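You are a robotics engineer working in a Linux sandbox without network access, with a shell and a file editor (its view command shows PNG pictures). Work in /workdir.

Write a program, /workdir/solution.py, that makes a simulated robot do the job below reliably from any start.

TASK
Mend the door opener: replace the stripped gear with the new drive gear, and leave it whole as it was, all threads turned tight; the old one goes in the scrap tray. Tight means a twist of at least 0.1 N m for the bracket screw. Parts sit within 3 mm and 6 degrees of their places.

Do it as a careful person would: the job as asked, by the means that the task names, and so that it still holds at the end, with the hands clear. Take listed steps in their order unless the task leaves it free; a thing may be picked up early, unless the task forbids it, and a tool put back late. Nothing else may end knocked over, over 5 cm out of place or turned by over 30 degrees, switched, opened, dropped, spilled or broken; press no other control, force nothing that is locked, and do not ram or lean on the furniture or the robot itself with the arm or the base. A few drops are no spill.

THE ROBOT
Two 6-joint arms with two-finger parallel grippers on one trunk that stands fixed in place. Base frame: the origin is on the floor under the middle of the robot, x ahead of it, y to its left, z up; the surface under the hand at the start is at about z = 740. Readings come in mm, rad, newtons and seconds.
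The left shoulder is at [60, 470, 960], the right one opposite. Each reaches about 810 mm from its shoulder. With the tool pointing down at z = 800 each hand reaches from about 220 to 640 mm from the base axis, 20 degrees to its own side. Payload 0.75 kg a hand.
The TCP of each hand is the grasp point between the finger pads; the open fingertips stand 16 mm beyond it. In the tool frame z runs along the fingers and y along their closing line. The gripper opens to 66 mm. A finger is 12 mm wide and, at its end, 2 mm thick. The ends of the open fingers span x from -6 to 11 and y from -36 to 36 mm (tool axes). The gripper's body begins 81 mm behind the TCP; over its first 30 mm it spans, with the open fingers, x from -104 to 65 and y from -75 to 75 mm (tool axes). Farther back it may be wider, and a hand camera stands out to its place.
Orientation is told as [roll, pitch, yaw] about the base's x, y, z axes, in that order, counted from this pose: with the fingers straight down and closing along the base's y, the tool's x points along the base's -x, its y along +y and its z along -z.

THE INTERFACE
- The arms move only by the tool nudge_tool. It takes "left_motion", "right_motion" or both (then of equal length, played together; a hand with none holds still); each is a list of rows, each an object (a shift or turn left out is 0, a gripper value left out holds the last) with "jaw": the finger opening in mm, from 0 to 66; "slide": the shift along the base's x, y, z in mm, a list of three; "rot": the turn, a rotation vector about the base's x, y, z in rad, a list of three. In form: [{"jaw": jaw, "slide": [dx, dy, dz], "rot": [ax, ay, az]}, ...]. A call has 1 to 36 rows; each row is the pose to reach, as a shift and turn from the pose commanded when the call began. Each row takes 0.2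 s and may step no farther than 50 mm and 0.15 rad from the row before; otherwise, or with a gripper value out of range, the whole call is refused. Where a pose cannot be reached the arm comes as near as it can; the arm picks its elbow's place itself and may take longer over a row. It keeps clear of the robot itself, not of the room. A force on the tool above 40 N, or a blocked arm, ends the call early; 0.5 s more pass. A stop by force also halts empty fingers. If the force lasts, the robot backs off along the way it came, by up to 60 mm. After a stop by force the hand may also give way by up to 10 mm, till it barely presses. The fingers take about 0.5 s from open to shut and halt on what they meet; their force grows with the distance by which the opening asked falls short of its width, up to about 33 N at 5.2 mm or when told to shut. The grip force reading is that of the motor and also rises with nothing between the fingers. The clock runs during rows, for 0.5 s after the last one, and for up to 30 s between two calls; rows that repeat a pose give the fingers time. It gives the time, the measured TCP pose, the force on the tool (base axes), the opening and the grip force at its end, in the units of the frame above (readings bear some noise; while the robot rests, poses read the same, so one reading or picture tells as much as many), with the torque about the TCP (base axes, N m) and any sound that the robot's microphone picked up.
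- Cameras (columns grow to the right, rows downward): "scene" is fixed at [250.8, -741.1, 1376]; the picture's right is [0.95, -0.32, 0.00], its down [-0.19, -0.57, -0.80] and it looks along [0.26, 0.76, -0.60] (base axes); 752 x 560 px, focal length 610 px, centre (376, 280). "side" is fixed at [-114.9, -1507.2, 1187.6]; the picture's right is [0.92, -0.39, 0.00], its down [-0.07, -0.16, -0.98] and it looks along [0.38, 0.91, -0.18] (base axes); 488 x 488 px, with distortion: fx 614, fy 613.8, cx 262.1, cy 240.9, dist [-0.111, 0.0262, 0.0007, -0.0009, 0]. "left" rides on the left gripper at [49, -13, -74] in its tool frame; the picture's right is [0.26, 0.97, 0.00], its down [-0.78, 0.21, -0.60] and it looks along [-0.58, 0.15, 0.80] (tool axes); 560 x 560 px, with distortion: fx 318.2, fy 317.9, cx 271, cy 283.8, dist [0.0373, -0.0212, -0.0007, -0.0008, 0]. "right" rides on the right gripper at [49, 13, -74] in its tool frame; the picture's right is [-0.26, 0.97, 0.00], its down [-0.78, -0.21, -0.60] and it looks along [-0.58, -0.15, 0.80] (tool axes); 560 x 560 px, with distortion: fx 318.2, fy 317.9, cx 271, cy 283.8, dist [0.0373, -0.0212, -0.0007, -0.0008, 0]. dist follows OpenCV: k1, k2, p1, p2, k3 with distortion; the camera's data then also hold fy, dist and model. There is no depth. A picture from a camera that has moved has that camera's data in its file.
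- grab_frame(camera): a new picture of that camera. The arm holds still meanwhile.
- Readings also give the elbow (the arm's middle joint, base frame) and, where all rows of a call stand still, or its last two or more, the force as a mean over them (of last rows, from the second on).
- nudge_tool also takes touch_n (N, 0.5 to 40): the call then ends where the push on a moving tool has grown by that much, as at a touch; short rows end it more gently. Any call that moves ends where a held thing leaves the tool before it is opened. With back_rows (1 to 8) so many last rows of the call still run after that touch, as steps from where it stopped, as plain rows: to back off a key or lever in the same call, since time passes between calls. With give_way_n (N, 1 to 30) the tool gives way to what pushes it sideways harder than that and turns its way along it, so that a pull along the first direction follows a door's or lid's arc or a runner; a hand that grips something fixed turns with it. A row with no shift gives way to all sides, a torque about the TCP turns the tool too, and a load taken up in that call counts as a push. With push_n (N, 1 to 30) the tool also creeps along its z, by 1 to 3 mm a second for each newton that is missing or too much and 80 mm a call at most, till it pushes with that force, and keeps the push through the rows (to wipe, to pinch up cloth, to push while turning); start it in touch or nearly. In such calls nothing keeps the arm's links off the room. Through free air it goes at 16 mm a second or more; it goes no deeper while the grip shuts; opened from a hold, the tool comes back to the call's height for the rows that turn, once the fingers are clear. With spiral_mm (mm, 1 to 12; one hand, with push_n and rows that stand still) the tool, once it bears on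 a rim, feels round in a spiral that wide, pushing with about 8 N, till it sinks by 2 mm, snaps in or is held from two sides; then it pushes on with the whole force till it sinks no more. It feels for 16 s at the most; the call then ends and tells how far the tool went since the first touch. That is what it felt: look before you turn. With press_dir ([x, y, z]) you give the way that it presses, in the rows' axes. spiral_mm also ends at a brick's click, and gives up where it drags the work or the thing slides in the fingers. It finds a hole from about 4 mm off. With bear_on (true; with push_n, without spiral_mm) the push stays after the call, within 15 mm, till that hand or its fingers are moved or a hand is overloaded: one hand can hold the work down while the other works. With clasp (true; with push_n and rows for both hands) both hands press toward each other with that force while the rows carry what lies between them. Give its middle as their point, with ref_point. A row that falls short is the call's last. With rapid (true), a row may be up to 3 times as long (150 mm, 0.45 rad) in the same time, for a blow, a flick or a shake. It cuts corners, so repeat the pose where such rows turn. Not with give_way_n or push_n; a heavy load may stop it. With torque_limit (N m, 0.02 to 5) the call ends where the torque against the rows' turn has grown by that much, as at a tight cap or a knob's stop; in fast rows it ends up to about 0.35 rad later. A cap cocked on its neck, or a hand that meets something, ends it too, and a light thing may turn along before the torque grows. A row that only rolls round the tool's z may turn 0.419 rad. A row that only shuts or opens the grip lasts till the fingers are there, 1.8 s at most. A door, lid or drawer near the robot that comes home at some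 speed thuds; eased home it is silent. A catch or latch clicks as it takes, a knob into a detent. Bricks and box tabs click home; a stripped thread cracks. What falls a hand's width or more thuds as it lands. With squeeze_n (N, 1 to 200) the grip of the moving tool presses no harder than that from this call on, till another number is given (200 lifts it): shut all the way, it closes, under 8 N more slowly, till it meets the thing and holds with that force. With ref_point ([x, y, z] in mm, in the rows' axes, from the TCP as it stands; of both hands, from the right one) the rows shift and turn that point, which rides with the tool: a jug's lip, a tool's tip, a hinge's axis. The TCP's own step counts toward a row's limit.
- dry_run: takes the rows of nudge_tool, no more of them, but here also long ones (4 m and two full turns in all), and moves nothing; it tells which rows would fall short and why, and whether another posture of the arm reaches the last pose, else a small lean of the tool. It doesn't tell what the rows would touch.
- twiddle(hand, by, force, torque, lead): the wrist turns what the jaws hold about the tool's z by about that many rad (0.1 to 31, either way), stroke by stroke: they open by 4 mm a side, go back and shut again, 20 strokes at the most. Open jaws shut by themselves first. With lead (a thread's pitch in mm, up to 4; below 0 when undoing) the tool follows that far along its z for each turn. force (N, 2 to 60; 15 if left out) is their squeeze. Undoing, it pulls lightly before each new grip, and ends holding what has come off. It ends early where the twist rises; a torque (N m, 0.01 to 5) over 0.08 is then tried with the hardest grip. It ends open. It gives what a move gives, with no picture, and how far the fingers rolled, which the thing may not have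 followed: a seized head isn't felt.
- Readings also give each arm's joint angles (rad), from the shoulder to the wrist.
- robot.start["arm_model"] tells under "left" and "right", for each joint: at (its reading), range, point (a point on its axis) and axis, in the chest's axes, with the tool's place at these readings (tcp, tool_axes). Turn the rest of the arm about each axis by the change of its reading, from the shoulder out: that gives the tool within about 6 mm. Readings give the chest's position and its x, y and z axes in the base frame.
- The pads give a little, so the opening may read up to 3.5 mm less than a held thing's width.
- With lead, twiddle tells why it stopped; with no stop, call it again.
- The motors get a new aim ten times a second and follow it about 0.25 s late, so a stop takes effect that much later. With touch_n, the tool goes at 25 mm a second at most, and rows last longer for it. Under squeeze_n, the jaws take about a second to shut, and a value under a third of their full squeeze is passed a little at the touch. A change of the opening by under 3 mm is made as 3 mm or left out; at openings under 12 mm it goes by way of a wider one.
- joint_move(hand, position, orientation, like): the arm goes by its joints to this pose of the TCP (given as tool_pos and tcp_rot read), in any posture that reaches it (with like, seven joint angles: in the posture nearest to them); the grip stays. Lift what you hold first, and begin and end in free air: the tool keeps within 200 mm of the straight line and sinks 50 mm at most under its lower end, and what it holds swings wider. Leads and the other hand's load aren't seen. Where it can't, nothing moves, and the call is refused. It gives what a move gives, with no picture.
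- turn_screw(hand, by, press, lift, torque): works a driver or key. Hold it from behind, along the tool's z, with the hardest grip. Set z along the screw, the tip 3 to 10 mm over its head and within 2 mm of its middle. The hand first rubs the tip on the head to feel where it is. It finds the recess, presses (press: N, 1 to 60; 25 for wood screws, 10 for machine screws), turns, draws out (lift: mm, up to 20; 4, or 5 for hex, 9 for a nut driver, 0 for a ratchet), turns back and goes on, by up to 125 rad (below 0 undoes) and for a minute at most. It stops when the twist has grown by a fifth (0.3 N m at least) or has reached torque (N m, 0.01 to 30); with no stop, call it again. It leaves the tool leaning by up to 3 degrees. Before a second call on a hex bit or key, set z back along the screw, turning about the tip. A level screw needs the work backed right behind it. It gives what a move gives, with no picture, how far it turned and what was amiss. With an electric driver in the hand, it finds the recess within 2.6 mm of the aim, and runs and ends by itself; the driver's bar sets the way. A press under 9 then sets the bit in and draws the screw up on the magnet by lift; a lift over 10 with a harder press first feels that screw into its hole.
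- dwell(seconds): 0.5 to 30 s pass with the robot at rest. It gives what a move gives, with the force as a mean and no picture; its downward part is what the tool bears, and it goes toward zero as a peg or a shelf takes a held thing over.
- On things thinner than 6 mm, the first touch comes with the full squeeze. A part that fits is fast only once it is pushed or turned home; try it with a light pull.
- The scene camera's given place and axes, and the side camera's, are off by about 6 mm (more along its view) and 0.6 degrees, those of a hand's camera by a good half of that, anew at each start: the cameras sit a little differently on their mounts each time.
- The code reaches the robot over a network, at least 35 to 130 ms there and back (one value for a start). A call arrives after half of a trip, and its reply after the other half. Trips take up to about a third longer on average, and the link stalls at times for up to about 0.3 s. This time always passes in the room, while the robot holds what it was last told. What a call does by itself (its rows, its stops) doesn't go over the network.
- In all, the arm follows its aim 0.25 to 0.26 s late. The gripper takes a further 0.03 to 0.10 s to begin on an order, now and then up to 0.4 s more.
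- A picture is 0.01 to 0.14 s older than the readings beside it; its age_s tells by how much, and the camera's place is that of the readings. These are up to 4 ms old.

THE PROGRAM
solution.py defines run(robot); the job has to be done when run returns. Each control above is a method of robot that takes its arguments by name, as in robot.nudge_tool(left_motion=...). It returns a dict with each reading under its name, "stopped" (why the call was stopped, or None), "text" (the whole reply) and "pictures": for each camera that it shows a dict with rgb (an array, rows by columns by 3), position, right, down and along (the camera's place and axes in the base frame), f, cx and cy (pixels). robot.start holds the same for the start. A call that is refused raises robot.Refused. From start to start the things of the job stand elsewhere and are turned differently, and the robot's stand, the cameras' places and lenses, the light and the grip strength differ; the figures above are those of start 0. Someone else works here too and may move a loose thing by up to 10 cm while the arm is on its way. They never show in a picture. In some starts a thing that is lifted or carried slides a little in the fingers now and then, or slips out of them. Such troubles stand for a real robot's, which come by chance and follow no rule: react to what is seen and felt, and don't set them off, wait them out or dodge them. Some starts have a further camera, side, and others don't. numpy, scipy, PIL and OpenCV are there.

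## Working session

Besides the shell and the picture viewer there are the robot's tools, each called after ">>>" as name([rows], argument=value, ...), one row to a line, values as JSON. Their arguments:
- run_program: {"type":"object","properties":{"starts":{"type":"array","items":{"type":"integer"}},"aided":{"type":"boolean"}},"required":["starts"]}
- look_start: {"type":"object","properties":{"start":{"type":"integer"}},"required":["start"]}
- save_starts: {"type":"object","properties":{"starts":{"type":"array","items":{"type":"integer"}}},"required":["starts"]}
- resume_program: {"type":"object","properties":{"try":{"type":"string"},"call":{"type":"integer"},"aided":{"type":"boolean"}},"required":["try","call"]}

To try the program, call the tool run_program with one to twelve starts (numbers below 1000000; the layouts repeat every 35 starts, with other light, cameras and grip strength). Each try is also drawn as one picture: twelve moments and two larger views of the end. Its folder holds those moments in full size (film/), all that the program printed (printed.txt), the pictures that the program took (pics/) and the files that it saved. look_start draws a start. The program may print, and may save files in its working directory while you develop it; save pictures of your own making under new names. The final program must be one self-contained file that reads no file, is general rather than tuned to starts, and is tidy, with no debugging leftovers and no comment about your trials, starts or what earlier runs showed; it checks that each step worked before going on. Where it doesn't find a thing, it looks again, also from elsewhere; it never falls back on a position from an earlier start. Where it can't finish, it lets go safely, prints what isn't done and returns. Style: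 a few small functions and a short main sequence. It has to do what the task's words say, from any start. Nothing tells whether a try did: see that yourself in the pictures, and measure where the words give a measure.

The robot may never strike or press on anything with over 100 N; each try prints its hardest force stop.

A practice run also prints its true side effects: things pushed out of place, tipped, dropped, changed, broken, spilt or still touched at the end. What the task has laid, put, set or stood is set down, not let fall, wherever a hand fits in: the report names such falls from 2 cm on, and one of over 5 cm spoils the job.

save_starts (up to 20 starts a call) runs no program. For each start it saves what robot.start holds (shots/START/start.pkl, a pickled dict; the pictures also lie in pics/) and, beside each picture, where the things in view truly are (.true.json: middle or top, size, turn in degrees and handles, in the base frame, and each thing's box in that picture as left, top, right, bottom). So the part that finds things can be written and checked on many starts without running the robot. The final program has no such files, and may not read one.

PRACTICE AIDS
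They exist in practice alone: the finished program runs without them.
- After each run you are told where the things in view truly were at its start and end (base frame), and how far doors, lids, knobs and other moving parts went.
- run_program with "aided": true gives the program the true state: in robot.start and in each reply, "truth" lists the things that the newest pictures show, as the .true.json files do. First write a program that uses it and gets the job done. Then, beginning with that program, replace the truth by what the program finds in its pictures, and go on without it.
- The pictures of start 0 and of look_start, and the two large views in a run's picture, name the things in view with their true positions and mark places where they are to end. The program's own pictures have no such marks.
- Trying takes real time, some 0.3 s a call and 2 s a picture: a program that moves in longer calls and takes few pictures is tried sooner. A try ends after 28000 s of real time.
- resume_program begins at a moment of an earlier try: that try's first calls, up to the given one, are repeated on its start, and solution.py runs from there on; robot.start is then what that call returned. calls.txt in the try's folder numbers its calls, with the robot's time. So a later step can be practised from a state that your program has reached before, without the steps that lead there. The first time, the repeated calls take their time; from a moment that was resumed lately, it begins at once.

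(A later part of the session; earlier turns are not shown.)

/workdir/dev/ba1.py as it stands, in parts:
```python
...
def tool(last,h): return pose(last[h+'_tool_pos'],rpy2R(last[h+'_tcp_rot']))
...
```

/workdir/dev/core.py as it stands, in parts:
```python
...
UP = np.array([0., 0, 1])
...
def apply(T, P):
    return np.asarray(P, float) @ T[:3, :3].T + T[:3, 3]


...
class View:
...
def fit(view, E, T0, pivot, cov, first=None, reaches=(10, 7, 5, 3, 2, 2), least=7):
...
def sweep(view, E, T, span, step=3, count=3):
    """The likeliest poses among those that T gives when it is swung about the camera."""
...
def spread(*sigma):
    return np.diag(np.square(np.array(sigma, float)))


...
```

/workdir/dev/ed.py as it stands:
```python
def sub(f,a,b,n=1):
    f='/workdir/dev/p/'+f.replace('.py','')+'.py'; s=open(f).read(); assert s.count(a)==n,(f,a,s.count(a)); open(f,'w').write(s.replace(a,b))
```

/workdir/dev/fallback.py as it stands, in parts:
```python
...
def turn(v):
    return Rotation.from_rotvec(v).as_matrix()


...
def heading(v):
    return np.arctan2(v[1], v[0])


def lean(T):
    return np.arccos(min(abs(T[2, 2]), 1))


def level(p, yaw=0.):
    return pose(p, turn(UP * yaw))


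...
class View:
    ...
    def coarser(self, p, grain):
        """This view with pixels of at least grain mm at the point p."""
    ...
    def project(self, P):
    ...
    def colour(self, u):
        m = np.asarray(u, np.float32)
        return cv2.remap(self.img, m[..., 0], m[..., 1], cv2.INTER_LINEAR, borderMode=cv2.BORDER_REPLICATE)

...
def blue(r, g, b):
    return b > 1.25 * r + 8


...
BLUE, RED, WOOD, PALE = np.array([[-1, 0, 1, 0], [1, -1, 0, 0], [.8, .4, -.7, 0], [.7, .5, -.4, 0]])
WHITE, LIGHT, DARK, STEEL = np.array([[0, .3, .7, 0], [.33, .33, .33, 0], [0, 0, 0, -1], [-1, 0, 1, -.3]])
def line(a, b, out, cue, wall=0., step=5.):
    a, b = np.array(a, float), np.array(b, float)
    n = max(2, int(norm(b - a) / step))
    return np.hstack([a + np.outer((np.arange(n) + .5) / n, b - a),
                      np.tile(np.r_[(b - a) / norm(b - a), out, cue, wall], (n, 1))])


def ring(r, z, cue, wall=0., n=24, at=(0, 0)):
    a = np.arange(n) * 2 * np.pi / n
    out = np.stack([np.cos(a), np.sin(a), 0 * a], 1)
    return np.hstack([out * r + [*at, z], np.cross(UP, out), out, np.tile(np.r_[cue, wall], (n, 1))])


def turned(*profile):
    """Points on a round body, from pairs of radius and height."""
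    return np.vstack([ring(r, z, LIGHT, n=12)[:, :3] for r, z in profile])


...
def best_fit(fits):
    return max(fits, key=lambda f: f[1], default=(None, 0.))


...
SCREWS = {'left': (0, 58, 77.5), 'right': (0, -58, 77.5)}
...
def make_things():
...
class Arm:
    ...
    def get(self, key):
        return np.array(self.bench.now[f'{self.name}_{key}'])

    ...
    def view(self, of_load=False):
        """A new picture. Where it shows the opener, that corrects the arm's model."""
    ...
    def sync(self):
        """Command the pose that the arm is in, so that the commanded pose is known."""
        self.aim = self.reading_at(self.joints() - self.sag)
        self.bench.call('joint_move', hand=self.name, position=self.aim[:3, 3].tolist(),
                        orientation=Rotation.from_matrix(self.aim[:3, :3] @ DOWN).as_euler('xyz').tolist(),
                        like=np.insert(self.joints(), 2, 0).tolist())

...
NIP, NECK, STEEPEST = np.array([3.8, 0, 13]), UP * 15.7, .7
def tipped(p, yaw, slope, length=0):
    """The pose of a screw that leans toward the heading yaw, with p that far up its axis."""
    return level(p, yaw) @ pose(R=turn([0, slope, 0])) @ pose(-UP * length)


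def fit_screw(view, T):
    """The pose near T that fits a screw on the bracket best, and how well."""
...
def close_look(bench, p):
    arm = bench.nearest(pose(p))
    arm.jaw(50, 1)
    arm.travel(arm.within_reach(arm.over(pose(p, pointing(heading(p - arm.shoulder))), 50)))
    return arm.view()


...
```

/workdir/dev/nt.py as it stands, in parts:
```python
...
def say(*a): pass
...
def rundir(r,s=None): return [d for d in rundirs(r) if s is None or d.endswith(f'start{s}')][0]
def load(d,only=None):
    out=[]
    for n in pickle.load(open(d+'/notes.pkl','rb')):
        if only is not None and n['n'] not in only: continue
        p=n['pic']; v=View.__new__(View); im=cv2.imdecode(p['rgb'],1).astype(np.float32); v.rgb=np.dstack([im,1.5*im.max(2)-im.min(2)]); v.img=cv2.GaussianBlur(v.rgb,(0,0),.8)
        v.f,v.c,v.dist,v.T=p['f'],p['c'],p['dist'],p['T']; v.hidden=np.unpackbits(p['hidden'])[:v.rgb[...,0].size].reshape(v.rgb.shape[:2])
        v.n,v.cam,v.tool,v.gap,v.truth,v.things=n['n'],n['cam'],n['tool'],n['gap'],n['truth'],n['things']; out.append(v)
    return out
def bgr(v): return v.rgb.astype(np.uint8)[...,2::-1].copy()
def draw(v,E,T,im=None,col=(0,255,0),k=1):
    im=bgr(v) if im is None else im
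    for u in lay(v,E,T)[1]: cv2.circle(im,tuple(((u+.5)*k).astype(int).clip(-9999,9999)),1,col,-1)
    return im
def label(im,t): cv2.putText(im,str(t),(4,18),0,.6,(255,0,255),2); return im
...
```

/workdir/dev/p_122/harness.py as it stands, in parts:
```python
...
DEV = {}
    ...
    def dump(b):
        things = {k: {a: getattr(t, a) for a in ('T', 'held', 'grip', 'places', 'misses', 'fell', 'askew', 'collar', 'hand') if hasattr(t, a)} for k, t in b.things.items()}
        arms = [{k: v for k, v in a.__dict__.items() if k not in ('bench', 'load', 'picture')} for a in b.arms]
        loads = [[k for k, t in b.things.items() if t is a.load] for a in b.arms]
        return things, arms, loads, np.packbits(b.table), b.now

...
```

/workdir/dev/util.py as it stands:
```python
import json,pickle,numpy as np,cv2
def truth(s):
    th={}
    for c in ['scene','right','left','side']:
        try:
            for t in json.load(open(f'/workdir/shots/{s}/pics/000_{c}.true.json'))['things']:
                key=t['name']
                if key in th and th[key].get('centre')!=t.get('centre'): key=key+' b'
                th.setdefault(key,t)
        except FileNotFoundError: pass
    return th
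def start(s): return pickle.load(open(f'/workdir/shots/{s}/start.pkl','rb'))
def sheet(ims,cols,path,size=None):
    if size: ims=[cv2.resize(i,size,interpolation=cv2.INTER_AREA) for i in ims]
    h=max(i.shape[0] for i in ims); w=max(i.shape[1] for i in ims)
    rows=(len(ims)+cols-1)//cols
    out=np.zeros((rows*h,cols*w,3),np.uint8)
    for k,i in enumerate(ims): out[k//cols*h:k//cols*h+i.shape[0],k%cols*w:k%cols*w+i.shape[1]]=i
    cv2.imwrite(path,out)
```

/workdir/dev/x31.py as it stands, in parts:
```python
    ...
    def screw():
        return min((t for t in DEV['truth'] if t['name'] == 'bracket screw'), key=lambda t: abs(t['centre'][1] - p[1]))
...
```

```bash
cd /workdir/dev; python3 mp.py final out=/workdir/dev/core.py; cat v2.py; cat > n1.py <<'EOF'
from core import *
import json,glob,pickle
np.set_printoptions(precision=2,suppress=True,linewidth=200)
things=make_things()
def final_view(run,st,n,true_opener):
    f=glob.glob(f'/workdir/runs/{run:03d}_start{st}/pics/{n:03d}_*.png')[0]
    pic=json.load(open(f.replace('.png','.json'))); pic['rgb']=cv2.imread(f)[...,::-1]
    v=View(pic); E=things['opener'].edges; W=true_opener
    S=spread(12,12,8,.05,.05,.05)
    T,good,_=best_fit(fit(v,E,W,v.T[:3,3]+[0,0,-80],S,g) for g in sweep(v,E,W,90,3,6)+[W])
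    v=View(pic,W@inv(T)@v.T)
    return v,good
cases=[]
W=level((450,60,740))
for n in (654,777,880,981,1080,1177,1282,630,633,637,640):
    v,g=final_view(122,1088,n,W); print(n,g); cases.append((f'1088:{n}',v,apply(W,SCREWS['right'])-UP*2,np.array([441,-5,820])))
pickle.dump(cases,open('n1.pkl','wb'))
EOF
python3 n1.py; for r in 115 116 117 118 119 120 121; do grep -A2 "at hole" ../runs/${r}_*/say.txt | cut -c1-200; done
```

```text
"""v2.py run:start:call ... whole pictures with all known outlines"""
from nt import *
ims=[]; th=make_things(); cache={}
for a in sys.argv[1:]:
    r,s,n=map(int,a.split(':')); d=rundir(r,s)
    cache[d]=load(d,range(n,n+12))
    v=[v for v in cache[d] if v.n>=n][0]; im=bgr(v)
    for k,(T,held) in v.things.items():
        if T is None and held is not None and v.tool is not None: T=v.tool@held
        if T is not None and th[k].edges is not None: draw(v,th[k].edges[::2],T,im,(0,255,0) if k!='opener' else (255,255,0))
    ims.append(label(cv2.resize(im,(480,480*im.shape[0]//im.shape[1]),interpolation=cv2.INTER_AREA),f'{s}:{v.n}'))
sheet(ims,min(len(ims),4),'/workdir/dev/a.png')
654 0.6888743581912202
777 0.7009628509457849
880 0.6676080998957243
981 0.6867009819616156
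1080 0.6688156428919723
1177 0.6845992049687896
1282 0.6804341284681198
630 0.5279365067932319
633 0.730151007471047
637 0.7941052304912247
640 0.6322398217765007
 562   925 at hole [15.17 -1.7   6.03] [-5.27 57.41] 0.77
 562   925    * bracket screw [445.0, -82.0, 819.0] -91.00 66
 562   925    * bracket screw [456.0, -198.0, 819.0] -105.00 66
--
 629  1011 at hole [9.12 6.29 5.97] [33.52 68.09] 0.87
 629  1011    * bracket screw [444.0, -82.0, 819.0] -91.00 66
 629  1011    * bracket screw [455.0, -195.0, 819.0] -68.00 65
--
 698  1103 at hole [-10.96  -2.48   6.03] [-165.86   68.26] 0.68
 698  1103    * bracket screw [444.0, -82.0, 819.0] -91.00 66
 698  1103    * bracket screw [445.0, -199.0, 819.0] -86.00 67
--
 782  1212 at hole [-11.48  -0.07   6.01] [-177.1    70.95] 0.80
 782  1212    * bracket screw [444.0, -82.0, 819.0] -91.00 66
 782  1212    * bracket screw [450.0, -198.0, 817.0] -33.00 0
 562   925 at hole [ 7.77 -0.8   8.95] [-5.3  40.06] 0.73
 562   925    * bracket screw [445.0, -82.0, 819.0] -91.00 66
 562   925    * bracket screw [456.0, -198.0, 819.0] -105.00 66
--
 644  1043 at hole [-11.57  -0.54   5.81] [-176.95   66.  ] 0.66
 644  1043    * bracket screw [444.0, -82.0, 819.0] -90.00 66
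 644  1043    * bracket screw [450.0, -198.0, 817.0] -74.00 0
 533   875 at hole [5.42 4.59 8.94] [42.15 40.16] 0.51
 533   875    * bracket screw [229.0, 116.0, 744.0] 90.00 78
 533   875    * bracket screw [271.0, -12.0, 744.0] 148.00 78
--
 766  1246 at hole [-4.97 -1.77  8.96] [-149.3    40.08] 0.55
 766  1246    * bracket screw [229.0, 116.0, 744.0] 90.00 78
 766  1246    * bracket screw [271.0, -12.0, 744.0] 148.00 78
--
1006  1651 at hole [-5.16 -1.86  8.96] [-149.68   40.12] 0.51
1006  1651    * bracket screw [229.0, 116.0, 744.0] 90.00 78
1006  1651    * bracket screw [271.0, -12.0, 744.0] 148.00 78
--
1233  2025 at hole [-5.06 -1.8   8.96] [-149.37   40.1 ] 0.57
1233  2025    * bracket screw [229.0, 116.0, 744.0] 90.00 78
1233  2025    * bracket screw [271.0, -12.0, 744.0] 148.00 78
--
1445  2373 at hole [-0.14 -0.24  8.71] [-0.05  0.07] 0.48
1445  2373   route left [400.  62. 887.] [] [ 300.  400. 1060.]
1446  2379   route right [ 319. -444.  881.] [array([ 319., -444.,  889.]), array([ 318., -438.,  903.]), array([ 308., -401.,  969.]), array([ 300., -370.,  997.])] [ 270. -260. 1050.]
--
1689  2777 at hole [-0.16 -0.18  8.71] [-0.06  0.11] 0.48
1689  2777    * bracket screw [229.0, 116.0, 744.0] 90.00 78
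1689  2777    * bracket screw [271.0, -12.0, 744.0] 148.00 78
--
1903  3139 at hole [-0.28 -0.02  8.71] [0.03 0.09] 0.48
1903  3139    * bracket screw [229.0, 116.0, 744.0] 90.00 78
1903  3139    * bracket screw [271.0, -12.0, 744.0] 148.00 78
--
2120  3491 at hole [-0.3  -0.13  8.71] [-0.03  0.11] 0.48
2120  3491    * bracket screw [229.0, 116.0, 744.0] 90.00 78
2120  3491    * bracket screw [271.0, -12.0, 744.0] 148.00 78
 531   872 at hole [-2.39 -5.42  8.96] [-115.79   40.06] 0.63
 531   872    * bracket screw [229.0, 116.0, 744.0] 90.00 78
 531   872    * bracket screw [271.0, -12.0, 744.0] 148.00 78
--
 552   902 at hole [-3.32 -5.74  8.96] [-116.21   40.09] 0.65
 552   902    * bracket screw [229.0, 116.0, 744.0] 90.00 78
 552   902    * bracket screw [271.0, -12.0, 744.0] 148.00 78
--
 573   932 at hole [-3.56 -6.12  8.95] [-116.52   40.08] 0.67
 573   932    * bracket screw [229.0, 116.0, 744.0] 90.00 78
 573   932    * bracket screw [271.0, -12.0, 744.0] 148.00 78
--
 594   962 at hole [-3.45 -5.85  8.95] [-116.31   40.08] 0.61
 594   962    * bracket screw [229.0, 116.0, 744.0] 90.00 78
 594   962    * bracket screw [271.0, -12.0, 744.0] 148.00 78
--
 615   994 at hole [-3.42 -6.06  8.96] [-115.76   40.1 ] 0.61
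 615   994    * bracket screw [229.0, 116.0, 744.0] 90.00 78
 615   994    * bracket screw [271.0, -12.0, 744.0] 148.00 78
--
 637  1026 at hole [-3.48 -5.82  8.96] [-116.21   40.11] 0.67
 637  1026    * bracket screw [229.0, 116.0, 744.0] 90.00 78
 637  1026    * bracket screw [271.0, -12.0, 744.0] 148.00 78
--
 657  1055 at hole [-3.56 -5.69  8.96] [-116.73   40.1 ] 0.67
 657  1055    * bracket screw [229.0, 116.0, 744.0] 90.00 78
 657  1055    * bracket screw [271.0, -12.0, 744.0] 148.00 78
 531   872 at hole [-4.89 -4.01  8.97] [-144.77   40.18] 0.22
 531   872    * bracket screw [229.0, 116.0, 744.0] 90.00 78
 531   872    * bracket screw [271.0, -12.0, 744.0] 148.00 78
--
 577   941 at hole [-2.3  -5.71  8.97] [-115.74   40.1 ] 0.21
 577   941    * bracket screw [229.0, 116.0, 744.0] 90.00 78
 577   941    * bracket screw [271.0, -12.0, 744.0] 148.00 78
--
 677  1089 at hole [-6.51  5.29  8.93] [142.01  40.3 ] 0.70
 677  1089    * bracket screw [229.0, 116.0, 744.0] 90.00 78
 677  1089    * bracket screw [398.0, -45.0, 820.0] -73.00 49
--
 753  1199 at hole [-6.15  3.62  8.96] [151.8   40.21] 0.15
 753  1199    * bracket screw [229.0, 116.0, 744.0] 90.00 78
 753  1199    * bracket screw [400.0, -48.0, 817.0] -153.00 0
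--
 844  1303 at hole [-6.11  3.87  8.96] [149.81  40.21] 0.15
 844  1303    * bracket screw [229.0, 116.0, 744.0] 90.00 78
 844  1303    * bracket screw [400.0, -48.0, 817.0] -153.00 0
```

```bash
cd /workdir/dev; cat nt.py; grep -c "at hole" ../runs/1[12]*/say.txt | grep -v ":0"; grep -A2 "at hole" ../runs/121_*/say.txt | cut -c1-150
```

```text
import pickle,glob,sys
exec(''.join(open(f).read()+'\n' for f in sorted(glob.glob('/workdir/dev/p/[a-y]_*.py'))))
from util import sheet,truth,start
np.set_printoptions(precision=2,suppress=True,linewidth=220)
def say(*a): pass
def rundirs(r): return sorted(glob.glob(f'/workdir/runs/{r:03d}_*'))
def rundir(r,s=None): return [d for d in rundirs(r) if s is None or d.endswith(f'start{s}')][0]
def load(d,only=None):
    out=[]
    for n in pickle.load(open(d+'/notes.pkl','rb')):
        if only is not None and n['n'] not in only: continue
        p=n['pic']; v=View.__new__(View); im=cv2.imdecode(p['rgb'],1).astype(np.float32); v.rgb=np.dstack([im,1.5*im.max(2)-im.min(2)]); v.img=cv2.GaussianBlur(v.rgb,(0,0),.8)
        v.f,v.c,v.dist,v.T=p['f'],p['c'],p['dist'],p['T']; v.hidden=np.unpackbits(p['hidden'])[:v.rgb[...,0].size].reshape(v.rgb.shape[:2])
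        v.n,v.cam,v.tool,v.gap,v.truth,v.things=n['n'],n['cam'],n['tool'],n['gap'],n['truth'],n['things']; out.append(v)
    return out
def bgr(v): return v.rgb.astype(np.uint8)[...,2::-1].copy()
def draw(v,E,T,im=None,col=(0,255,0),k=1):
    im=bgr(v) if im is None else im
    for u in lay(v,E,T)[1]: cv2.circle(im,tuple(((u+.5)*k).astype(int).clip(-9999,9999)),1,col,-1)
    return im
def label(im,t): cv2.putText(im,str(t),(4,18),0,.6,(255,0,255),2); return im
def top(v,c,z,half,px=400,step=10):
    g=np.linspace(-half,half,px); X,Y=np.meshgrid(g,-g); P=np.stack([X+c[0],Y+c[1],0*X+z],-1); u=v.project(P).astype(np.float32)
    im=cv2.remap(v.rgb,u[...,0],u[...,1],cv2.INTER_CUBIC).clip(0,255).astype(np.uint8)[...,2::-1].copy()
    for a in np.arange(-(half//step)*step,half,step):
        for b in np.arange(-(half//step)*step,half,step):
            cv2.circle(im,(int((a+half)/2/half*(px-1)+.5),int((b+half)/2/half*(px-1)+.5)),2 if a==0 or b==0 else 1,(0,255,0),-1)
    return im
import zlib
def benches(d):
    """per call: a bench with its state"""
    for n,s in sorted(pickle.load(open(d+'/states.pkl','rb')).items()):
        _,_,(things,arms,loads,table,now)=pickle.loads(zlib.decompress(s))
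        b=Bench.__new__(Bench); b.things=make_things(); b.__dict__.update(b.things); b.now=now; b.arms=[]
        for k,dd in things.items(): b.things[k].__dict__.update(dd)
        for dd,l in zip(arms,loads):
            a=Arm.__new__(Arm); a.__dict__.update(dd,bench=b,load=b.things[l[0]] if l else None); b.arms.append(a)
        b.left,b.right=b.arms; b.table=np.unpackbits(table)[:MAP[...,0].size].reshape(MAP.shape[:2]).astype(bool)
        yield n,b
../runs/116_start1072/say.txt:4
../runs/117_start1072/say.txt:2
../runs/118_start206/say.txt:8
../runs/119_start206/say.txt:7
../runs/120_start206/say.txt:5
```

```bash
cd /workdir/dev; ls ../runs/121_*; grep -v "land\|locate\|route\|stroke\|sweep" ../runs/121_*/say.txt | cut -c1-150 | head -50; grep "##" ../runs/111_*/say.txt; grep "##" ../runs/115_*/say.txt; head -3 ../runs/116_*/say.txt
```

```text
calls.txt
film
film.png
log.pkl
notes.pkl
pics
printed.txt
say.txt
solution.py
states.pkl
 529   886 ## 9 run in the right screw
 542   903   head [-0.37 -0.1   5.14] 1.00 True
 545   906   head [-0.26 -0.84  6.77] 1.00 True
 590   988   head [-0.4  -0.26  2.32] 1.00 True
 593   992   head [-0.32 -0.71  3.37] 1.00 True
 654  1094   head [-0.36 -0.5   0.26] 1.00 True
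 657  1098   head [-0.02 -0.24 -0.07] 1.00 True
 657  1098 ## 10 run in the left screw
 670  1114   head [-0.6   0.45  7.1 ] 1.00 True
 673  1118   head [-0.59  0.78  6.52] 1.00 True
 719  1202   head [-0.35  0.07  4.48] 1.00 True
 722  1205   head [-0.18  0.85  3.22] 1.00 True
 777  1297   head [ 0.03 -0.18  2.26] 1.00 True
 780  1301   head [-0.05  0.51  0.85] 1.00 True
 780  1301 ## 11 tighten the right screw
 786  1311 block [ 6.64 -8.24  2.5 ] 0.87
 786  1311 driver [  2.62   2.58 195.  ]
 789  1319 pinched [ 0.13 -0.52 -1.09] 22.6 [-1.2 -0.9  2.9]
 790  1322 lifted [-2.66 -0.18 85.74] 22.6 [ 0.4  0.  -4.2]
 796  1330 collar 0.17 0 [ 56.57   0.   118.99]
 796  1330 dark [230.07  34.4 ] [ 8 10] 0.5114168
 796  1330 tip [ 56.64   0.48 118.96] [ 435.46 -184.32  834.66]
 796  1330 pinpoint [0.24 1.34 0.  ] 0.87
 796  1330 lean 0.00 0.00
 815  1357   out [-3.   -1.1  18.75]
 815  1357 ## 12 tighten the left screw
 821  1364 collar 0.17 0 [ 56.72   0.48 118.92]
 821  1364 dark [231.18  32.63] [8 9] 0.4913329
 821  1364 tip [ 57.11   1.23 118.71] [ 436.38 -185.21  837.16]
 830  1375 pinpoint [0. 0. 0.] 0.00
 830  1375 lean 0.00 0.00
 855  1417   out [-4.49 -0.   16.08]
 866  1432 collar 0.16 0 [ 50.59   1.23 121.78]
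 866  1432 dark [234.94  46.72] [8 9] 0.54897255
 866  1432 tip [ 51.63   1.01 121.32] [ 435.94 -177.84  837.72]
 874  1442 pinpoint [0.13 0.13 0.  ] 1.00
 874  1442 lean 0.00 0.00
 895  1471   out [-1.38 -0.75 18.84]
 895  1471 ## 13 put the screwdriver back
 904  1486 collar 0.16 0 [ 53.14   1.01 120.64]
 904  1486 dark [233.06  41.47] [8 9] 0.512364
 904  1486 tip [ 53.78   0.87 120.34] [ 336.29 -486.62  840.62]
 904  1486 block [-6.02 -2.93 -0.5 ] 0.72
 904  1486 pinpoint [ 0.81  0.11 -0.  ] 0.75
 911  1497    ease [ 0.84  0.24 47.94] [ 5.5 -1.5 -0.8]
 912  1499    ease [ 1.56  0.07 34.64] [0.8 0.1 1.8]
 913  1501    ease [ 2.07 -0.02 21.24] [-0.7  0.7  2.4]
 914  1503    ease [ 1.86 -0.22  7.64] [-0.5  0.5  2. ]
 915  1505    ease [ 3.33 -0.43  2.24] [-4.5 -0.7 16.9]
 915  1505 stood [ 3.33 -0.43  2.24] [-4.5 -0.7 16.9]
   0     0 ## 0 find the things
  22    43 ## 1 take off the cap
  48    83 ## 2 take off the sprocket
  82   139 ## 3 undo the left screw
 199   330 ## 4 undo the right screw
 316   521 ## 5 take off the bracket
 356   587 ## 6 put the stripped gear in the tray
 392   647 ## 7 fit the new gear
 455   772 ## 8 put the bracket back
 529   886 ## end 9 cpu 29.31
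 529   889 ## end 9 cpu 0.44
 558   920 ## height right None
 558   920 ## FAILED in 9
 529   889 ## end 9 cpu 0.27
 532   892   route right [ 440. -121.  890.] [array([ 440., -121.,  898.]), array([ 441., -146.,  893.]), array([ 441., -180.,  874.])] [ 441. -180.  858.]
 538   900   locate right [ 0.17  0.94 -0.22] [ 0.04 -0.08 -0.12] 0.69 [0.18 0.14 0.23]
```

```bash
cd /workdir/dev; cp fallback.py ../solution.py; cat > n2.py <<'EOF'
from nt import *
import re,json
things=make_things()
cases=[]
def final_view(run,st,n,W):
    f=glob.glob(f'/workdir/runs/{run:03d}_start{st}/pics/{n:03d}_*.png')[0]
    pic=json.load(open(f.replace('.png','.json'))); pic['rgb']=cv2.imread(f)[...,::-1]
    v=View(pic); E=things['opener'].edges
    S=spread(12,12,8,.05,.05,.05)
    T,good,_=best_fit(fit(v,E,W,v.T[:3,3]+[0,0,-80],S,g) for g in sweep(v,E,W,90,3,6)+[W])
    return View(pic,W@inv(T)@v.T)
W=level((450,60,740))
for n in (654,777,880,981,1080,1282,633,630):
    cases.append((f'1088:{n}',final_view(122,1088,n,W),apply(W,SCREWS['right'])-UP*2,np.array([-9,-7,820-815.5])))
for r,s,o in ((116,1072,(450,-140)),(117,1072,(450,-140)),(118,206,(400,10)),(119,206,(400,10)),(120,206,(400,10))):
    d=rundir(r,s); ns=[int(l.split()[0]) for l in open(d+'/say.txt') if 'at hole' in l][:4]
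    for v in load(d,ns):
        W=v.things['opener'][0]
        name=min(SCREWS,key=lambda k:norm(apply(W,SCREWS[k])[:2]-v.tool[:2,3])); hole=apply(W,SCREWS[name])-UP*2
        th=np.array([o[0],o[1]+SCREWS[name][1],815.5])
        near=[np.array(t['centre'])-th for t in v.truth if t['name']=='bracket screw' and norm(np.array(t['centre'])-th)<25]
        cases.append((f'{r}:{v.n}',v,hole,near[0] if near else None))
pickle.dump([(a,v.__dict__,h,t) for a,v,h,t in cases],open('n2.pkl','wb'))
for c in cases: print(c[0],c[3])
EOF
python3 n2.py
cat > n3.py <<'EOF'
from nt import *
cases=[]
for a,d,h,t in pickle.load(open('n2.pkl','rb')):
    v=View.__new__(View); v.__dict__=d; cases.append((a,v,h,t))
def outline(view,T,cue):
    eye=apply(inv(T), view.T[:3, 3])
    head = ring(5.4, 18, cue, 4.5, 20) if eye[2] > NECK[2] else ring(5.4, 13.5, cue, -4.5, 20)
    sides = [line((0, s * r, low), (0, s * r, high), (0, s, 0), cue, step=1.2)
             for s in (-1, 1) for r, low, high in ((3, 1, 12), (5.4, 13.5, 18))]
    return np.vstack([head,*sides]),T @ level((0, 0, 0), heading(eye))
def fit2(view,T,cue):
    E,T0=outline(view,T,cue); axes=np.kron(np.eye(2), turn(UP * heading(T[:, 2])))
    T, good, _ = fit(view.coarser(T[:3, 3], .6), E, T0, apply(T, NECK), axes @ spread(3, 3, .5, .001, .04, .3) @ axes.T, reaches=(5, 4, 3, 2, 2))
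    r, g, b, _ = view.colour(view.project(apply(T, turned((3.5, 17), (1, 17), (1, 11)))[None])).T
    return tipped(T[:3, 3], heading(T[:, 2]), lean(T)), good * (1 - blue(r, g, b).mean())
G=np.array([.17,.17,.17,-1])
old=((0,7,0),(.7,4,0),(1.15,1.5,0)); new=old+((1.36,-2,3),)
if __name__=='__main__':
  ims=[]
  for a,v,hole,t in cases:
    out=[a,None if t is None else t]
    for cue,gs in ((-BLUE,old),(-BLUE,new),(G,new),(G*.7-BLUE*.3,new)):
        T,good=best_fit(fit2(v,tipped(hole+UP*z,yaw,s,l),cue) for yaw in np.arange(12)*np.pi/6 for s,l,z in gs)
        out.append(f'| {good:.2f} {(apply(T,UP*9)-hole).round(0)} {np.degrees(lean(T)):.0f}')
    print(*out)
    im=cv2.resize(bgr(v),None,fx=4,fy=4,interpolation=cv2.INTER_CUBIC); draw(v,*outline(v,T,cue),im,k=4)
    u=(v.project(hole)*4).astype(int); im=cv2.copyMakeBorder(im,160,160,160,160,0)[u[1]:u[1]+320,u[0]:u[0]+320].copy(); ims.append(label(im,a))
  sheet(ims,6,'a.png')
EOF
python3 n3.py
```

```text
Traceback (most recent call last):
  File "/workdir/dev/n2.py", line 17, in <module>
    for v in load(d,ns):
             ~~~~^^^^^^
  File "/workdir/dev/nt.py", line 10, in load
    for n in pickle.load(open(d+'/notes.pkl','rb')):
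                         ~~~~^^^^^^^^^^^^^^^^^^^^^
FileNotFoundError: [Errno 2] No such file or directory: '/workdir/runs/118_start206/notes.pkl'
Traceback (most recent call last):
  File "/workdir/dev/n3.py", line 3, in <module>
    for a,d,h,t in pickle.load(open('n2.pkl','rb')):
                               ~~~~^^^^^^^^^^^^^^^
FileNotFoundError: [Errno 2] No such file or directory: 'n2.pkl'
```

View /workdir/dev/a.png

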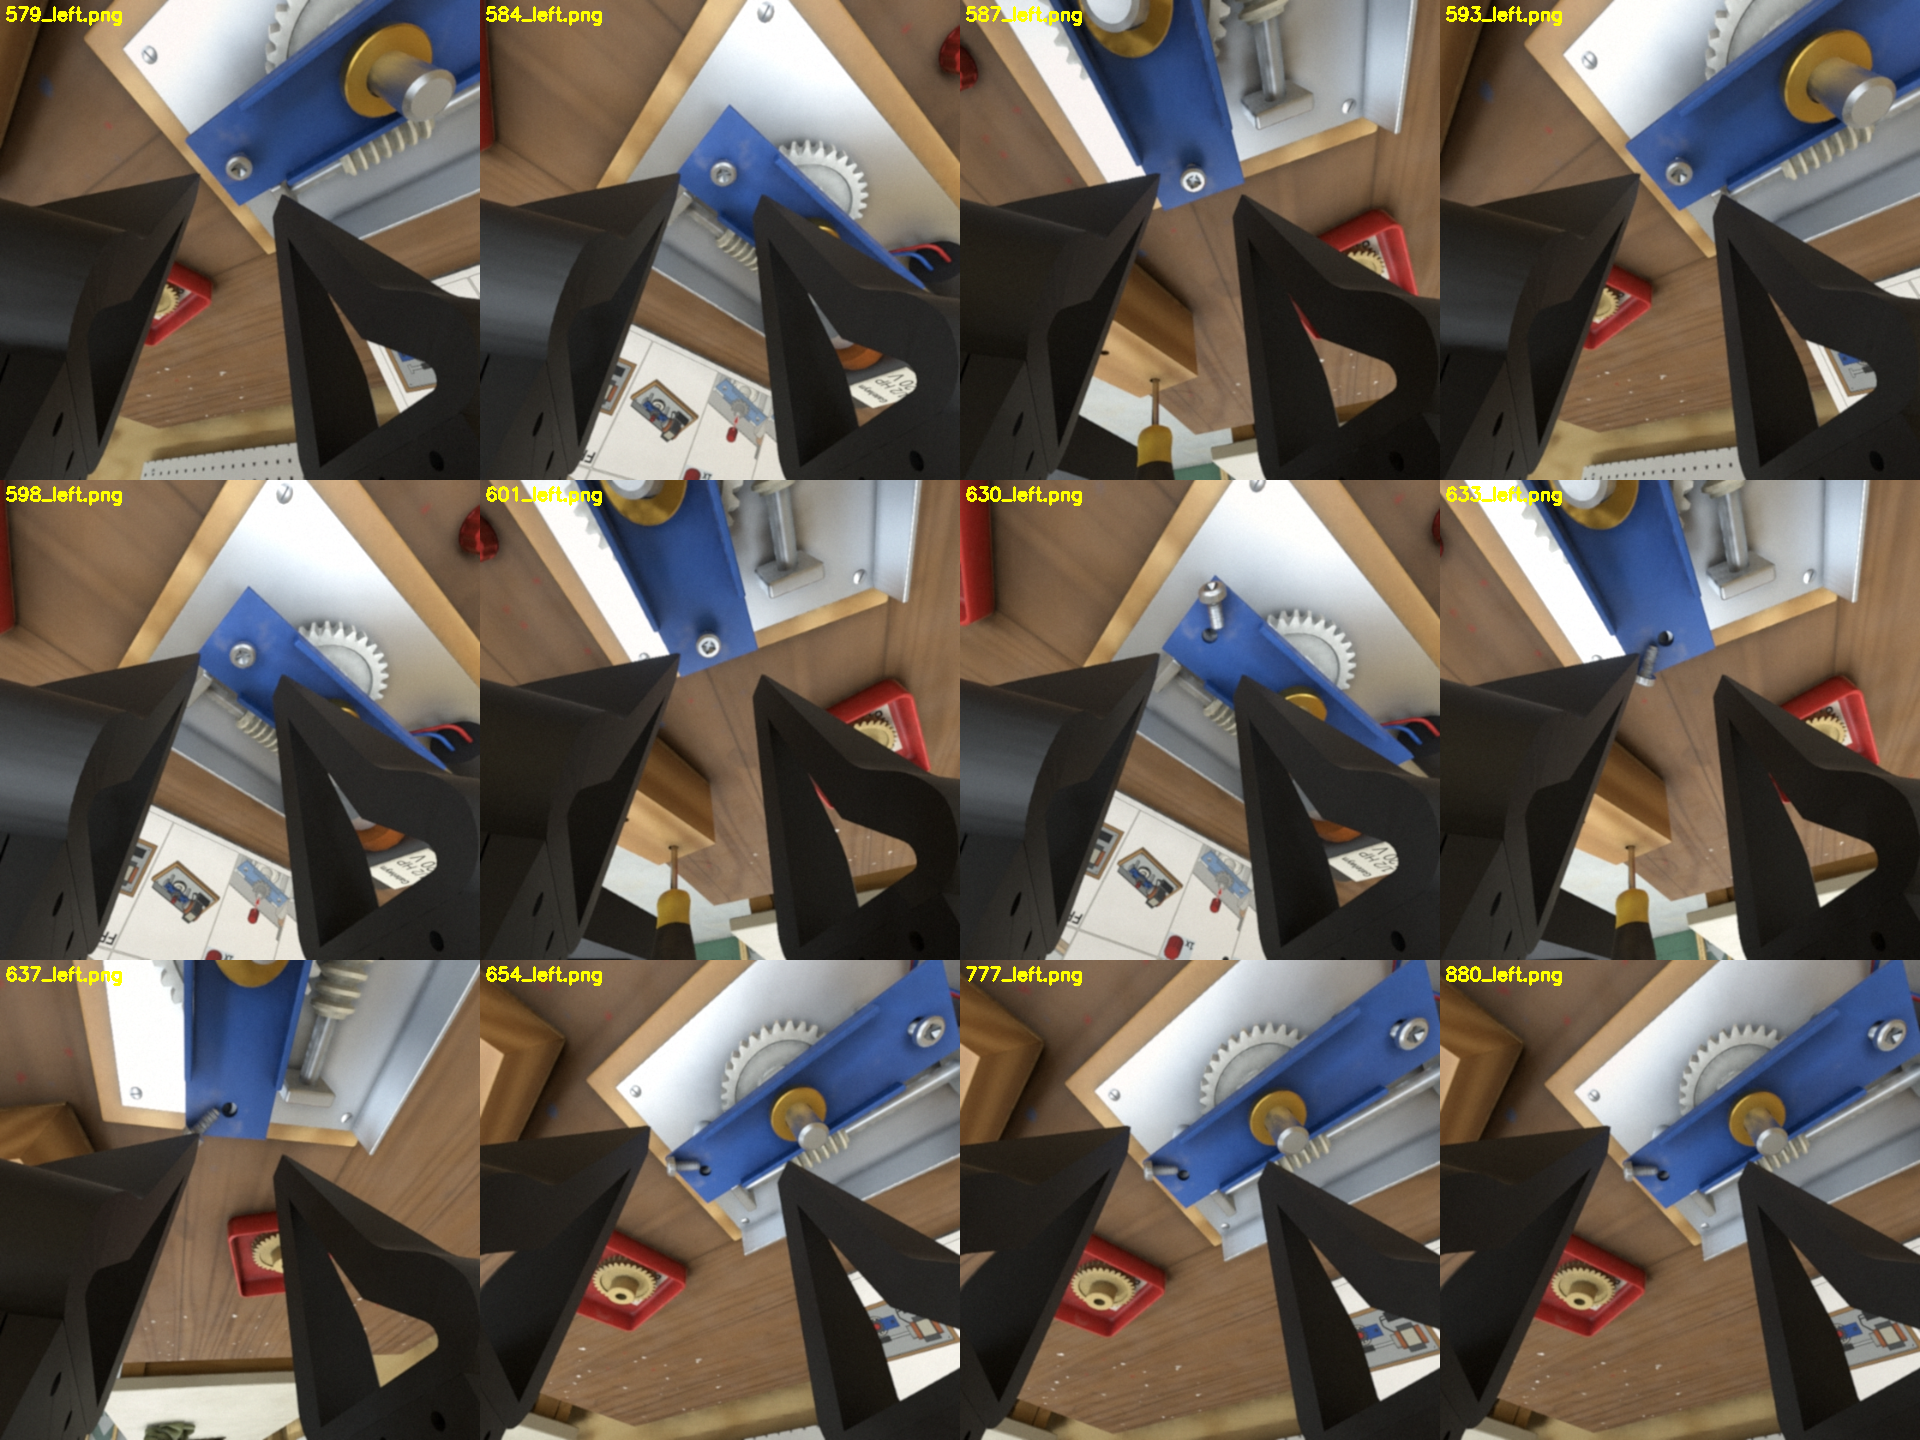

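```bash
cd /workdir/dev; sed -i 's/(118,206,(400,10)),//' n2.py; python3 n2.py >/dev/null && python3 n3.py
```

```text
1088:654 [-9.  -7.   4.5] | 0.47 [-6. -5.  3.] 66 | 0.47 [-6. -5.  3.] 66 | 0.84 [-9. -6.  5.] 78 | 0.84 [-9. -6.  5.] 78
1088:777 [-9.  -7.   4.5] | 0.43 [-6. -2.  4.] 40 | 0.43 [-6. -2.  4.] 40 | 0.92 [-9. -7.  5.] 78 | 0.90 [-9. -7.  5.] 78
1088:880 [-9.  -7.   4.5] | 0.42 [-6. -2.  4.] 40 | 0.47 [-8. -6.  5.] 78 | 0.88 [-9. -6.  5.] 78 | 0.81 [-9. -6.  5.] 78
1088:981 [-9.  -7.   4.5] | 0.40 [-6. -2.  4.] 40 | 0.45 [-8. -6.  5.] 78 | 0.83 [-9. -7.  5.] 78 | 0.80 [-9. -7.  5.] 78
1088:1080 [-9.  -7.   4.5] | 0.39 [-6. -2.  4.] 40 | 0.42 [-8. -6.  5.] 78 | 0.87 [-9. -7.  5.] 78 | 0.83 [-9. -7.  5.] 78
1088:1282 [-9.  -7.   4.5] | 0.50 [-7. -5.  3.] 66 | 0.50 [-7. -5.  3.] 66 | 0.82 [-9. -6.  5.] 78 | 0.87 [-9. -7.  5.] 78
1088:633 [-9.  -7.   4.5] | 0.33 [-5. -0.  4.] 40 | 0.33 [-5. -0.  4.] 40 | 0.38 [-11.  -6.   5.] 78 | 0.42 [-12.  -5.   5.] 78
1088:630 [-9.  -7.   4.5] | 0.45 [-6. -2.  3.] 66 | 0.45 [-6. -2.  3.] 66 | 0.42 [-6. -2.  3.] 66 | 0.44 [-6. -2.  3.] 66
116:562 [6.  0.  3.5] | 0.66 [ 3. -0.  4.] 40 | 0.66 [ 3. -0.  4.] 40 | 0.68 [ 4. -0.  4.] 40 | 0.68 [ 4. -0.  4.] 40
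116:629 [5.  3.  3.5] | 0.83 [4. 3. 3.] 66 | 0.83 [4. 3. 3.] 66 | 0.84 [4. 3. 3.] 66 | 0.87 [4. 3. 3.] 66
116:698 [-5.  -1.   3.5] | 0.69 [-5. -1.  3.] 66 | 0.69 [-5. -1.  3.] 66 | 0.76 [-5. -1.  3.] 66 | 0.74 [-5. -1.  3.] 66
116:782 [-6.   0.   3.5] | 0.70 [-5.  0.  3.] 66 | 0.70 [-5.  0.  3.] 66 | 0.83 [-5.  0.  3.] 66 | 0.84 [-5.  0.  3.] 66
117:562 [6.  0.  3.5] | 0.73 [ 3. -0.  4.] 40 | 0.73 [ 3. -0.  4.] 40 | 0.73 [ 4. -0.  4.] 40 | 0.73 [ 4. -0.  4.] 40
117:644 [-6.   0.   3.5] | 0.66 [-5. -0.  3.] 66 | 0.66 [-5. -0.  3.] 66 | 0.82 [-5. -0.  3.] 66 | 0.86 [-5. -0.  3.] 66
119:531 None | 0.24 [-1. -2.  4.] 40 | 0.24 [-1. -2.  4.] 40 | 0.24 [-1. -2.  4.] 40 | 0.26 [-1. -2.  4.] 40
119:552 None | 0.27 [-1. -2.  4.] 40 | 0.27 [-1. -2.  4.] 40 | 0.27 [-1. -2.  4.] 40 | 0.27 [-1. -2.  4.] 40
119:573 None | 0.24 [-2. -2.  4.] 40 | 0.24 [-2. -2.  4.] 40 | 0.26 [14.  3.  5.] 78 | 0.24 [-2. -2.  4.] 40
119:594 None | 0.26 [-2. -2.  4.] 40 | 0.26 [-2. -2.  4.] 40 | 0.26 [-2. -2.  4.] 40 | 0.27 [-2. -2.  4.] 40
120:531 None | 0.22 [-1. -2.  4.] 40 | 0.22 [-1. -2.  4.] 40 | 0.23 [-1. -2.  4.] 40 | 0.23 [-1. -2.  4.] 40
120:577 None | 0.21 [-0. -2.  4.] 40 | 0.21 [-0. -2.  4.] 40 | 0.22 [-0. -2.  4.] 40 | 0.22 [-0. -2.  4.] 40
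120:677 [-2.   3.   4.5] | 0.70 [-3.  3.  4.] 40 | 0.70 [-3.  3.  4.] 40 | 0.66 [-4.  3.  4.] 40 | 0.73 [-3.  3.  4.] 40
120:753 None | 0.15 [-2.  2.  4.] 40 | 0.16 [ 0. 12.  5.] 78 | 0.17 [13.  0.  5.] 78 | 0.19 [13.  0.  5.] 78
```

View /workdir/dev/a.png

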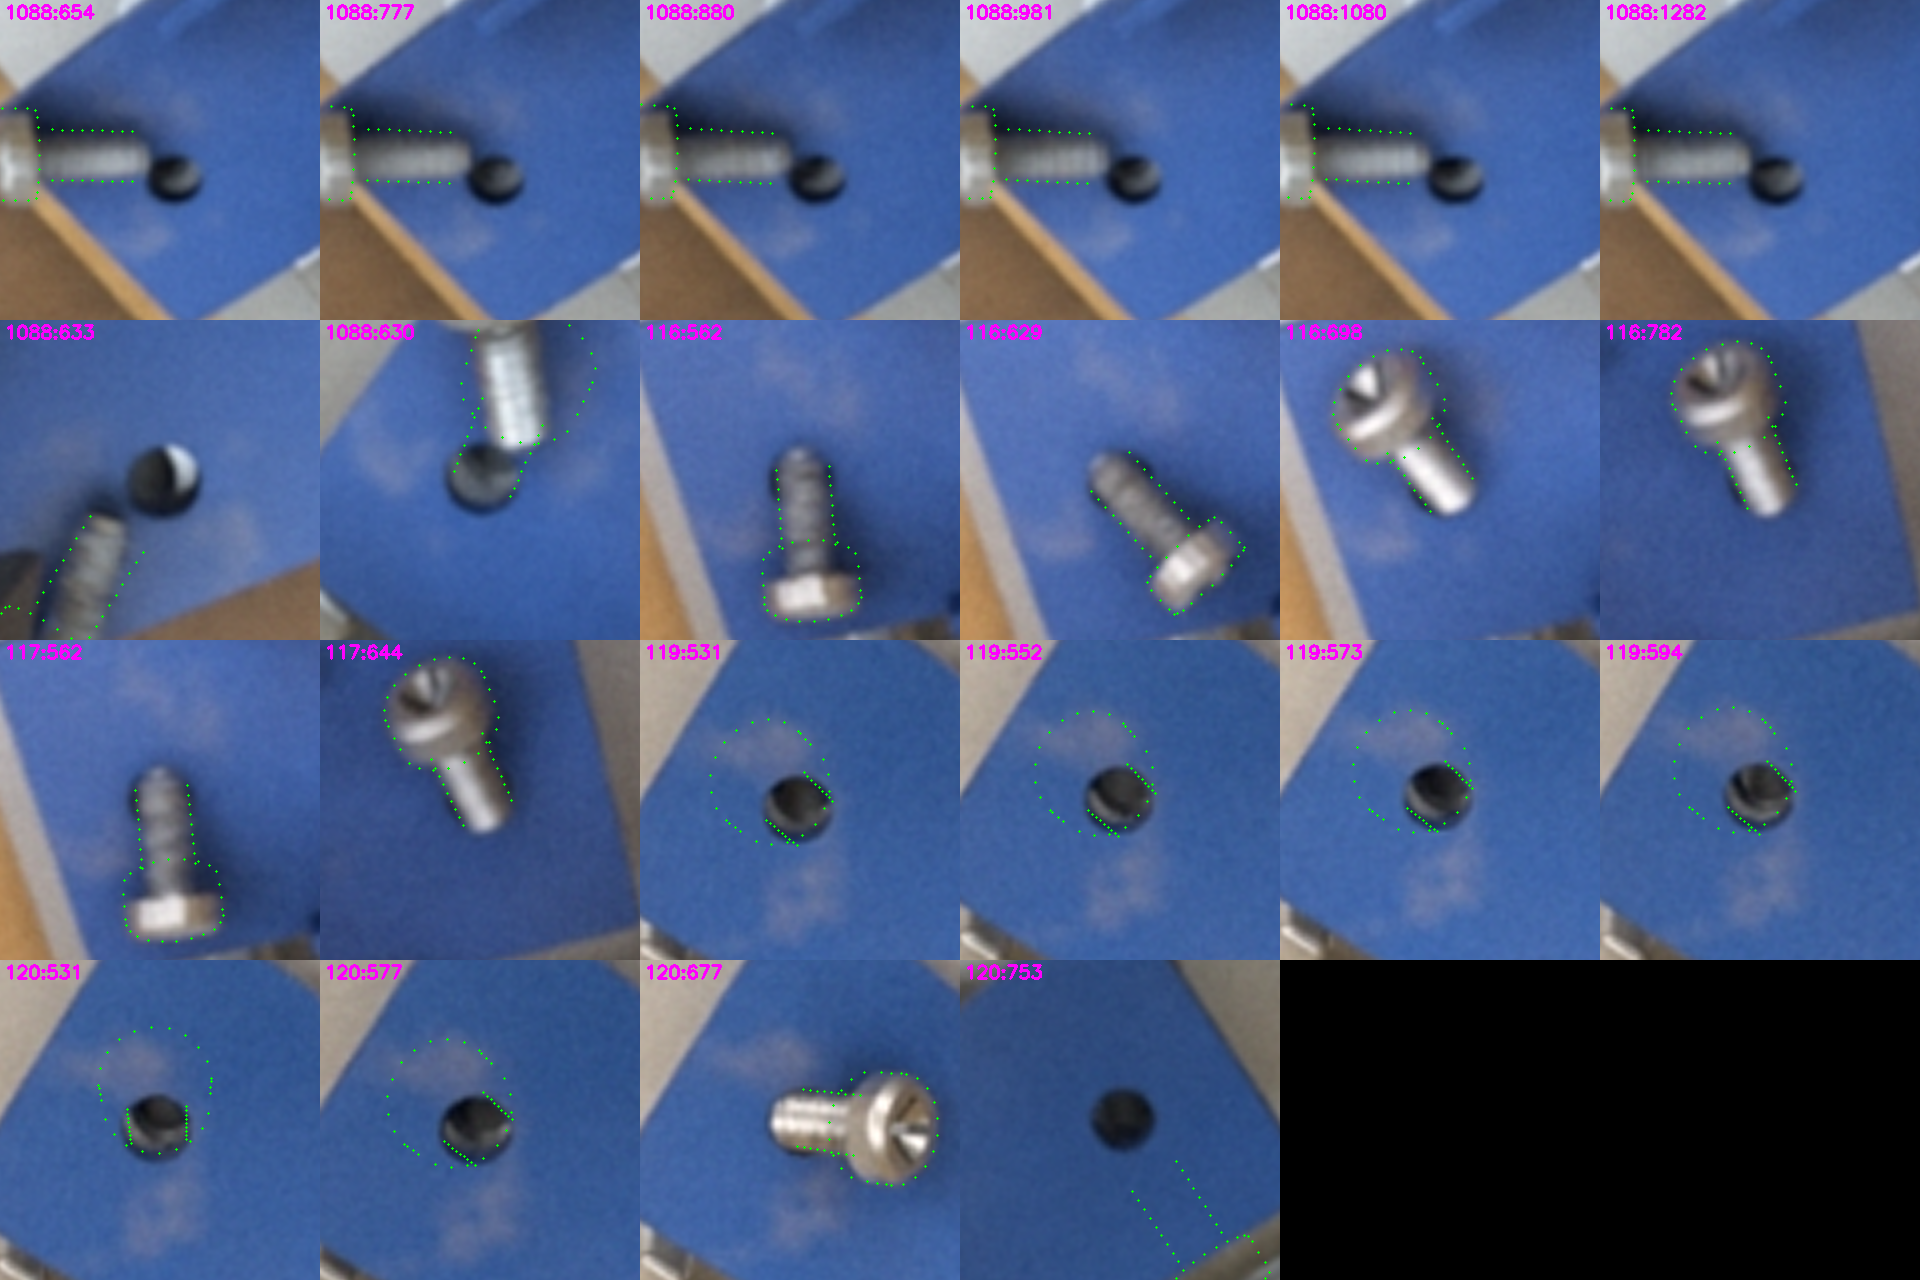

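```bash
cd /workdir/dev; cat > n4.py <<'EOF'
from n3 import *
import time
for a,v,hole,t in cases:
    t0=time.time()
    gs=[tipped(hole,yaw,s,l) for yaw in np.arange(12)*np.pi/6 for s,l in ((0,7),(.7,4),(1.15,1.5))]
    gs+=[tipped(hole+(x,y,5),yaw,1.36,9) for yaw in np.arange(12)*np.pi/6 for x in (-10,0,10) for y in (-10,0,10)]
    fits=sorted((fit2(v,g,G) for g in gs),key=lambda f:-f[1])
    T,good=fits[0]
    print(a,t,f'{good:.2f}',(apply(T,UP*9)-hole).round(0),round(np.degrees(lean(T))),round(time.time()-t0,1), sum(f[1]>good-.1 for f in fits))
EOF
python3 n4.py
```

```text
1088:654 [-9.  -7.   4.5] 0.82 [-9. -7.  5.] 78 1.8 1
1088:777 [-9.  -7.   4.5] 0.85 [-9. -7.  5.] 78 1.7 1
1088:880 [-9.  -7.   4.5] 0.85 [-9. -7.  5.] 78 1.6 1
1088:981 [-9.  -7.   4.5] 0.83 [-9. -7.  5.] 78 1.6 1
1088:1080 [-9.  -7.   4.5] 0.87 [-9. -7.  5.] 78 1.6 1
1088:1282 [-9.  -7.   4.5] 0.88 [-9. -7.  5.] 78 1.6 1
1088:633 [-9.  -7.   4.5] 0.47 [-11.  -7.   5.] 78 1.4 1
1088:630 [-9.  -7.   4.5] 0.52 [-10.  -9.   5.] 78 1.4 2
116:562 [6.  0.  3.5] 0.68 [ 4. -0.  4.] 40 1.6 1
116:629 [5.  3.  3.5] 0.84 [4. 3. 3.] 66 1.7 1
116:698 [-5.  -1.   3.5] 0.76 [-5. -1.  3.] 66 1.7 1
116:782 [-6.   0.   3.5] 0.83 [-5.  0.  3.] 66 1.7 1
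117:562 [6.  0.  3.5] 0.73 [ 4. -0.  4.] 40 1.7 1
117:644 [-6.   0.   3.5] 0.82 [-5. -0.  3.] 66 1.7 1
119:531 None 0.24 [-1. -2.  4.] 40 1.6 4
119:552 None 0.27 [-1. -2.  4.] 40 1.6 4
119:573 None 0.24 [-2. -2.  4.] 40 1.7 8
119:594 None 0.26 [-2. -2.  4.] 40 1.7 4
120:531 None 0.23 [-1. -2.  4.] 40 1.6 20
120:577 None 0.22 [-0. -2.  4.] 40 1.5 18
120:677 [-2.   3.   4.5] 0.66 [-4.  3.  4.] 40 1.7 2
120:753 None 0.20 [13. -1.  5.] 78 1.7 20
```

```bash
cd /workdir/dev; cat > e51.py <<'EOF'
from ed import sub
sub('a_vision', "WHITE, LIGHT, DARK, STEEL = np.array([[0, .3, .7, 0], [.33, .33, .33, 0], [0, 0, 0, -1], [-1, 0, 1, -.3]])\n",
 "WHITE, LIGHT, DARK, STEEL = np.array([[0, .3, .7, 0], [.33, .33, .33, 0], [0, 0, 0, -1], [-1, 0, 1, -.3]])\nGREY = DARK + LIGHT / 2\n")
sub('g_tipped', "ring(5.4, 18, -BLUE, 4.5, 20) if eye[2] > NECK[2] else ring(5.4, 13.5, -BLUE, -4.5, 20)", "ring(5.4, 18, GREY, 4.5, 20) if eye[2] > NECK[2] else ring(5.4, 13.5, GREY, -4.5, 20)")
sub('g_tipped', "(0, s, 0), -BLUE, step=1.2)", "(0, s, 0), GREY, step=1.2)")
sub('g_tipped', '''    """The pose of a screw that is in this hole or lies on the table, if there is one. Nothing is tried twice."""
    view, tried = close_look(bench, hole), bench.screw.tried
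    T, good = best_fit(fit_screw(view, tipped(hole, yaw, slope, length)) for yaw in np.arange(12) * np.pi / 6
                       for slope, length in ((0, 7), (.7, 4), (1.15, 1.5)))
''', '''    """The pose of a screw that is in or by this hole, or on the table. No spot on the table is tried twice."""
    view, tried = close_look(bench, hole), bench.screw.tried
    ways = [(hole, 0, 7), (hole, .7, 4), (hole, 1.15, 1.5)]
    ways += [(hole + (x, y, 5), LYING, 9) for x in range(-14, 15, 7) for y in range(-14, 15, 7)]
    T, good = best_fit(fit_screw(view, tipped(p, yaw, slope, length))
                       for p, slope, length in ways for yaw in np.arange(12) * np.pi / 6)
''')
sub('g_tipped', "NIP, NECK, STEEPEST = np.array([3.8, 0, 13]), UP * 15.7, .7", "NIP, NECK, STEEPEST, LYING = np.array([3.8, 0, 13]), UP * 15.7, .7, 1.36")
sub('g_tipped', "argmax()], 1.36, 9)", "argmax()], LYING, 9)")
EOF
python3 e51.py; cat > x_sync.py <<'EOF'
_plan, _stand = plan, stand_screw


def plan(bench):
    for arm in bench.arms:
        arm.sync()
    return _plan(bench)


def stand_screw(bench, name):
    DEV['stands'] = DEV.get('stands', 0) + 1
    if DEV['stands'] > 4:
        raise RuntimeError('cap')
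    return _stand(bench, name)
EOF
python3 mp.py from=123:1088:9 last=11 x=x_sync
```

```text
resume 123_start1088 call 525
```

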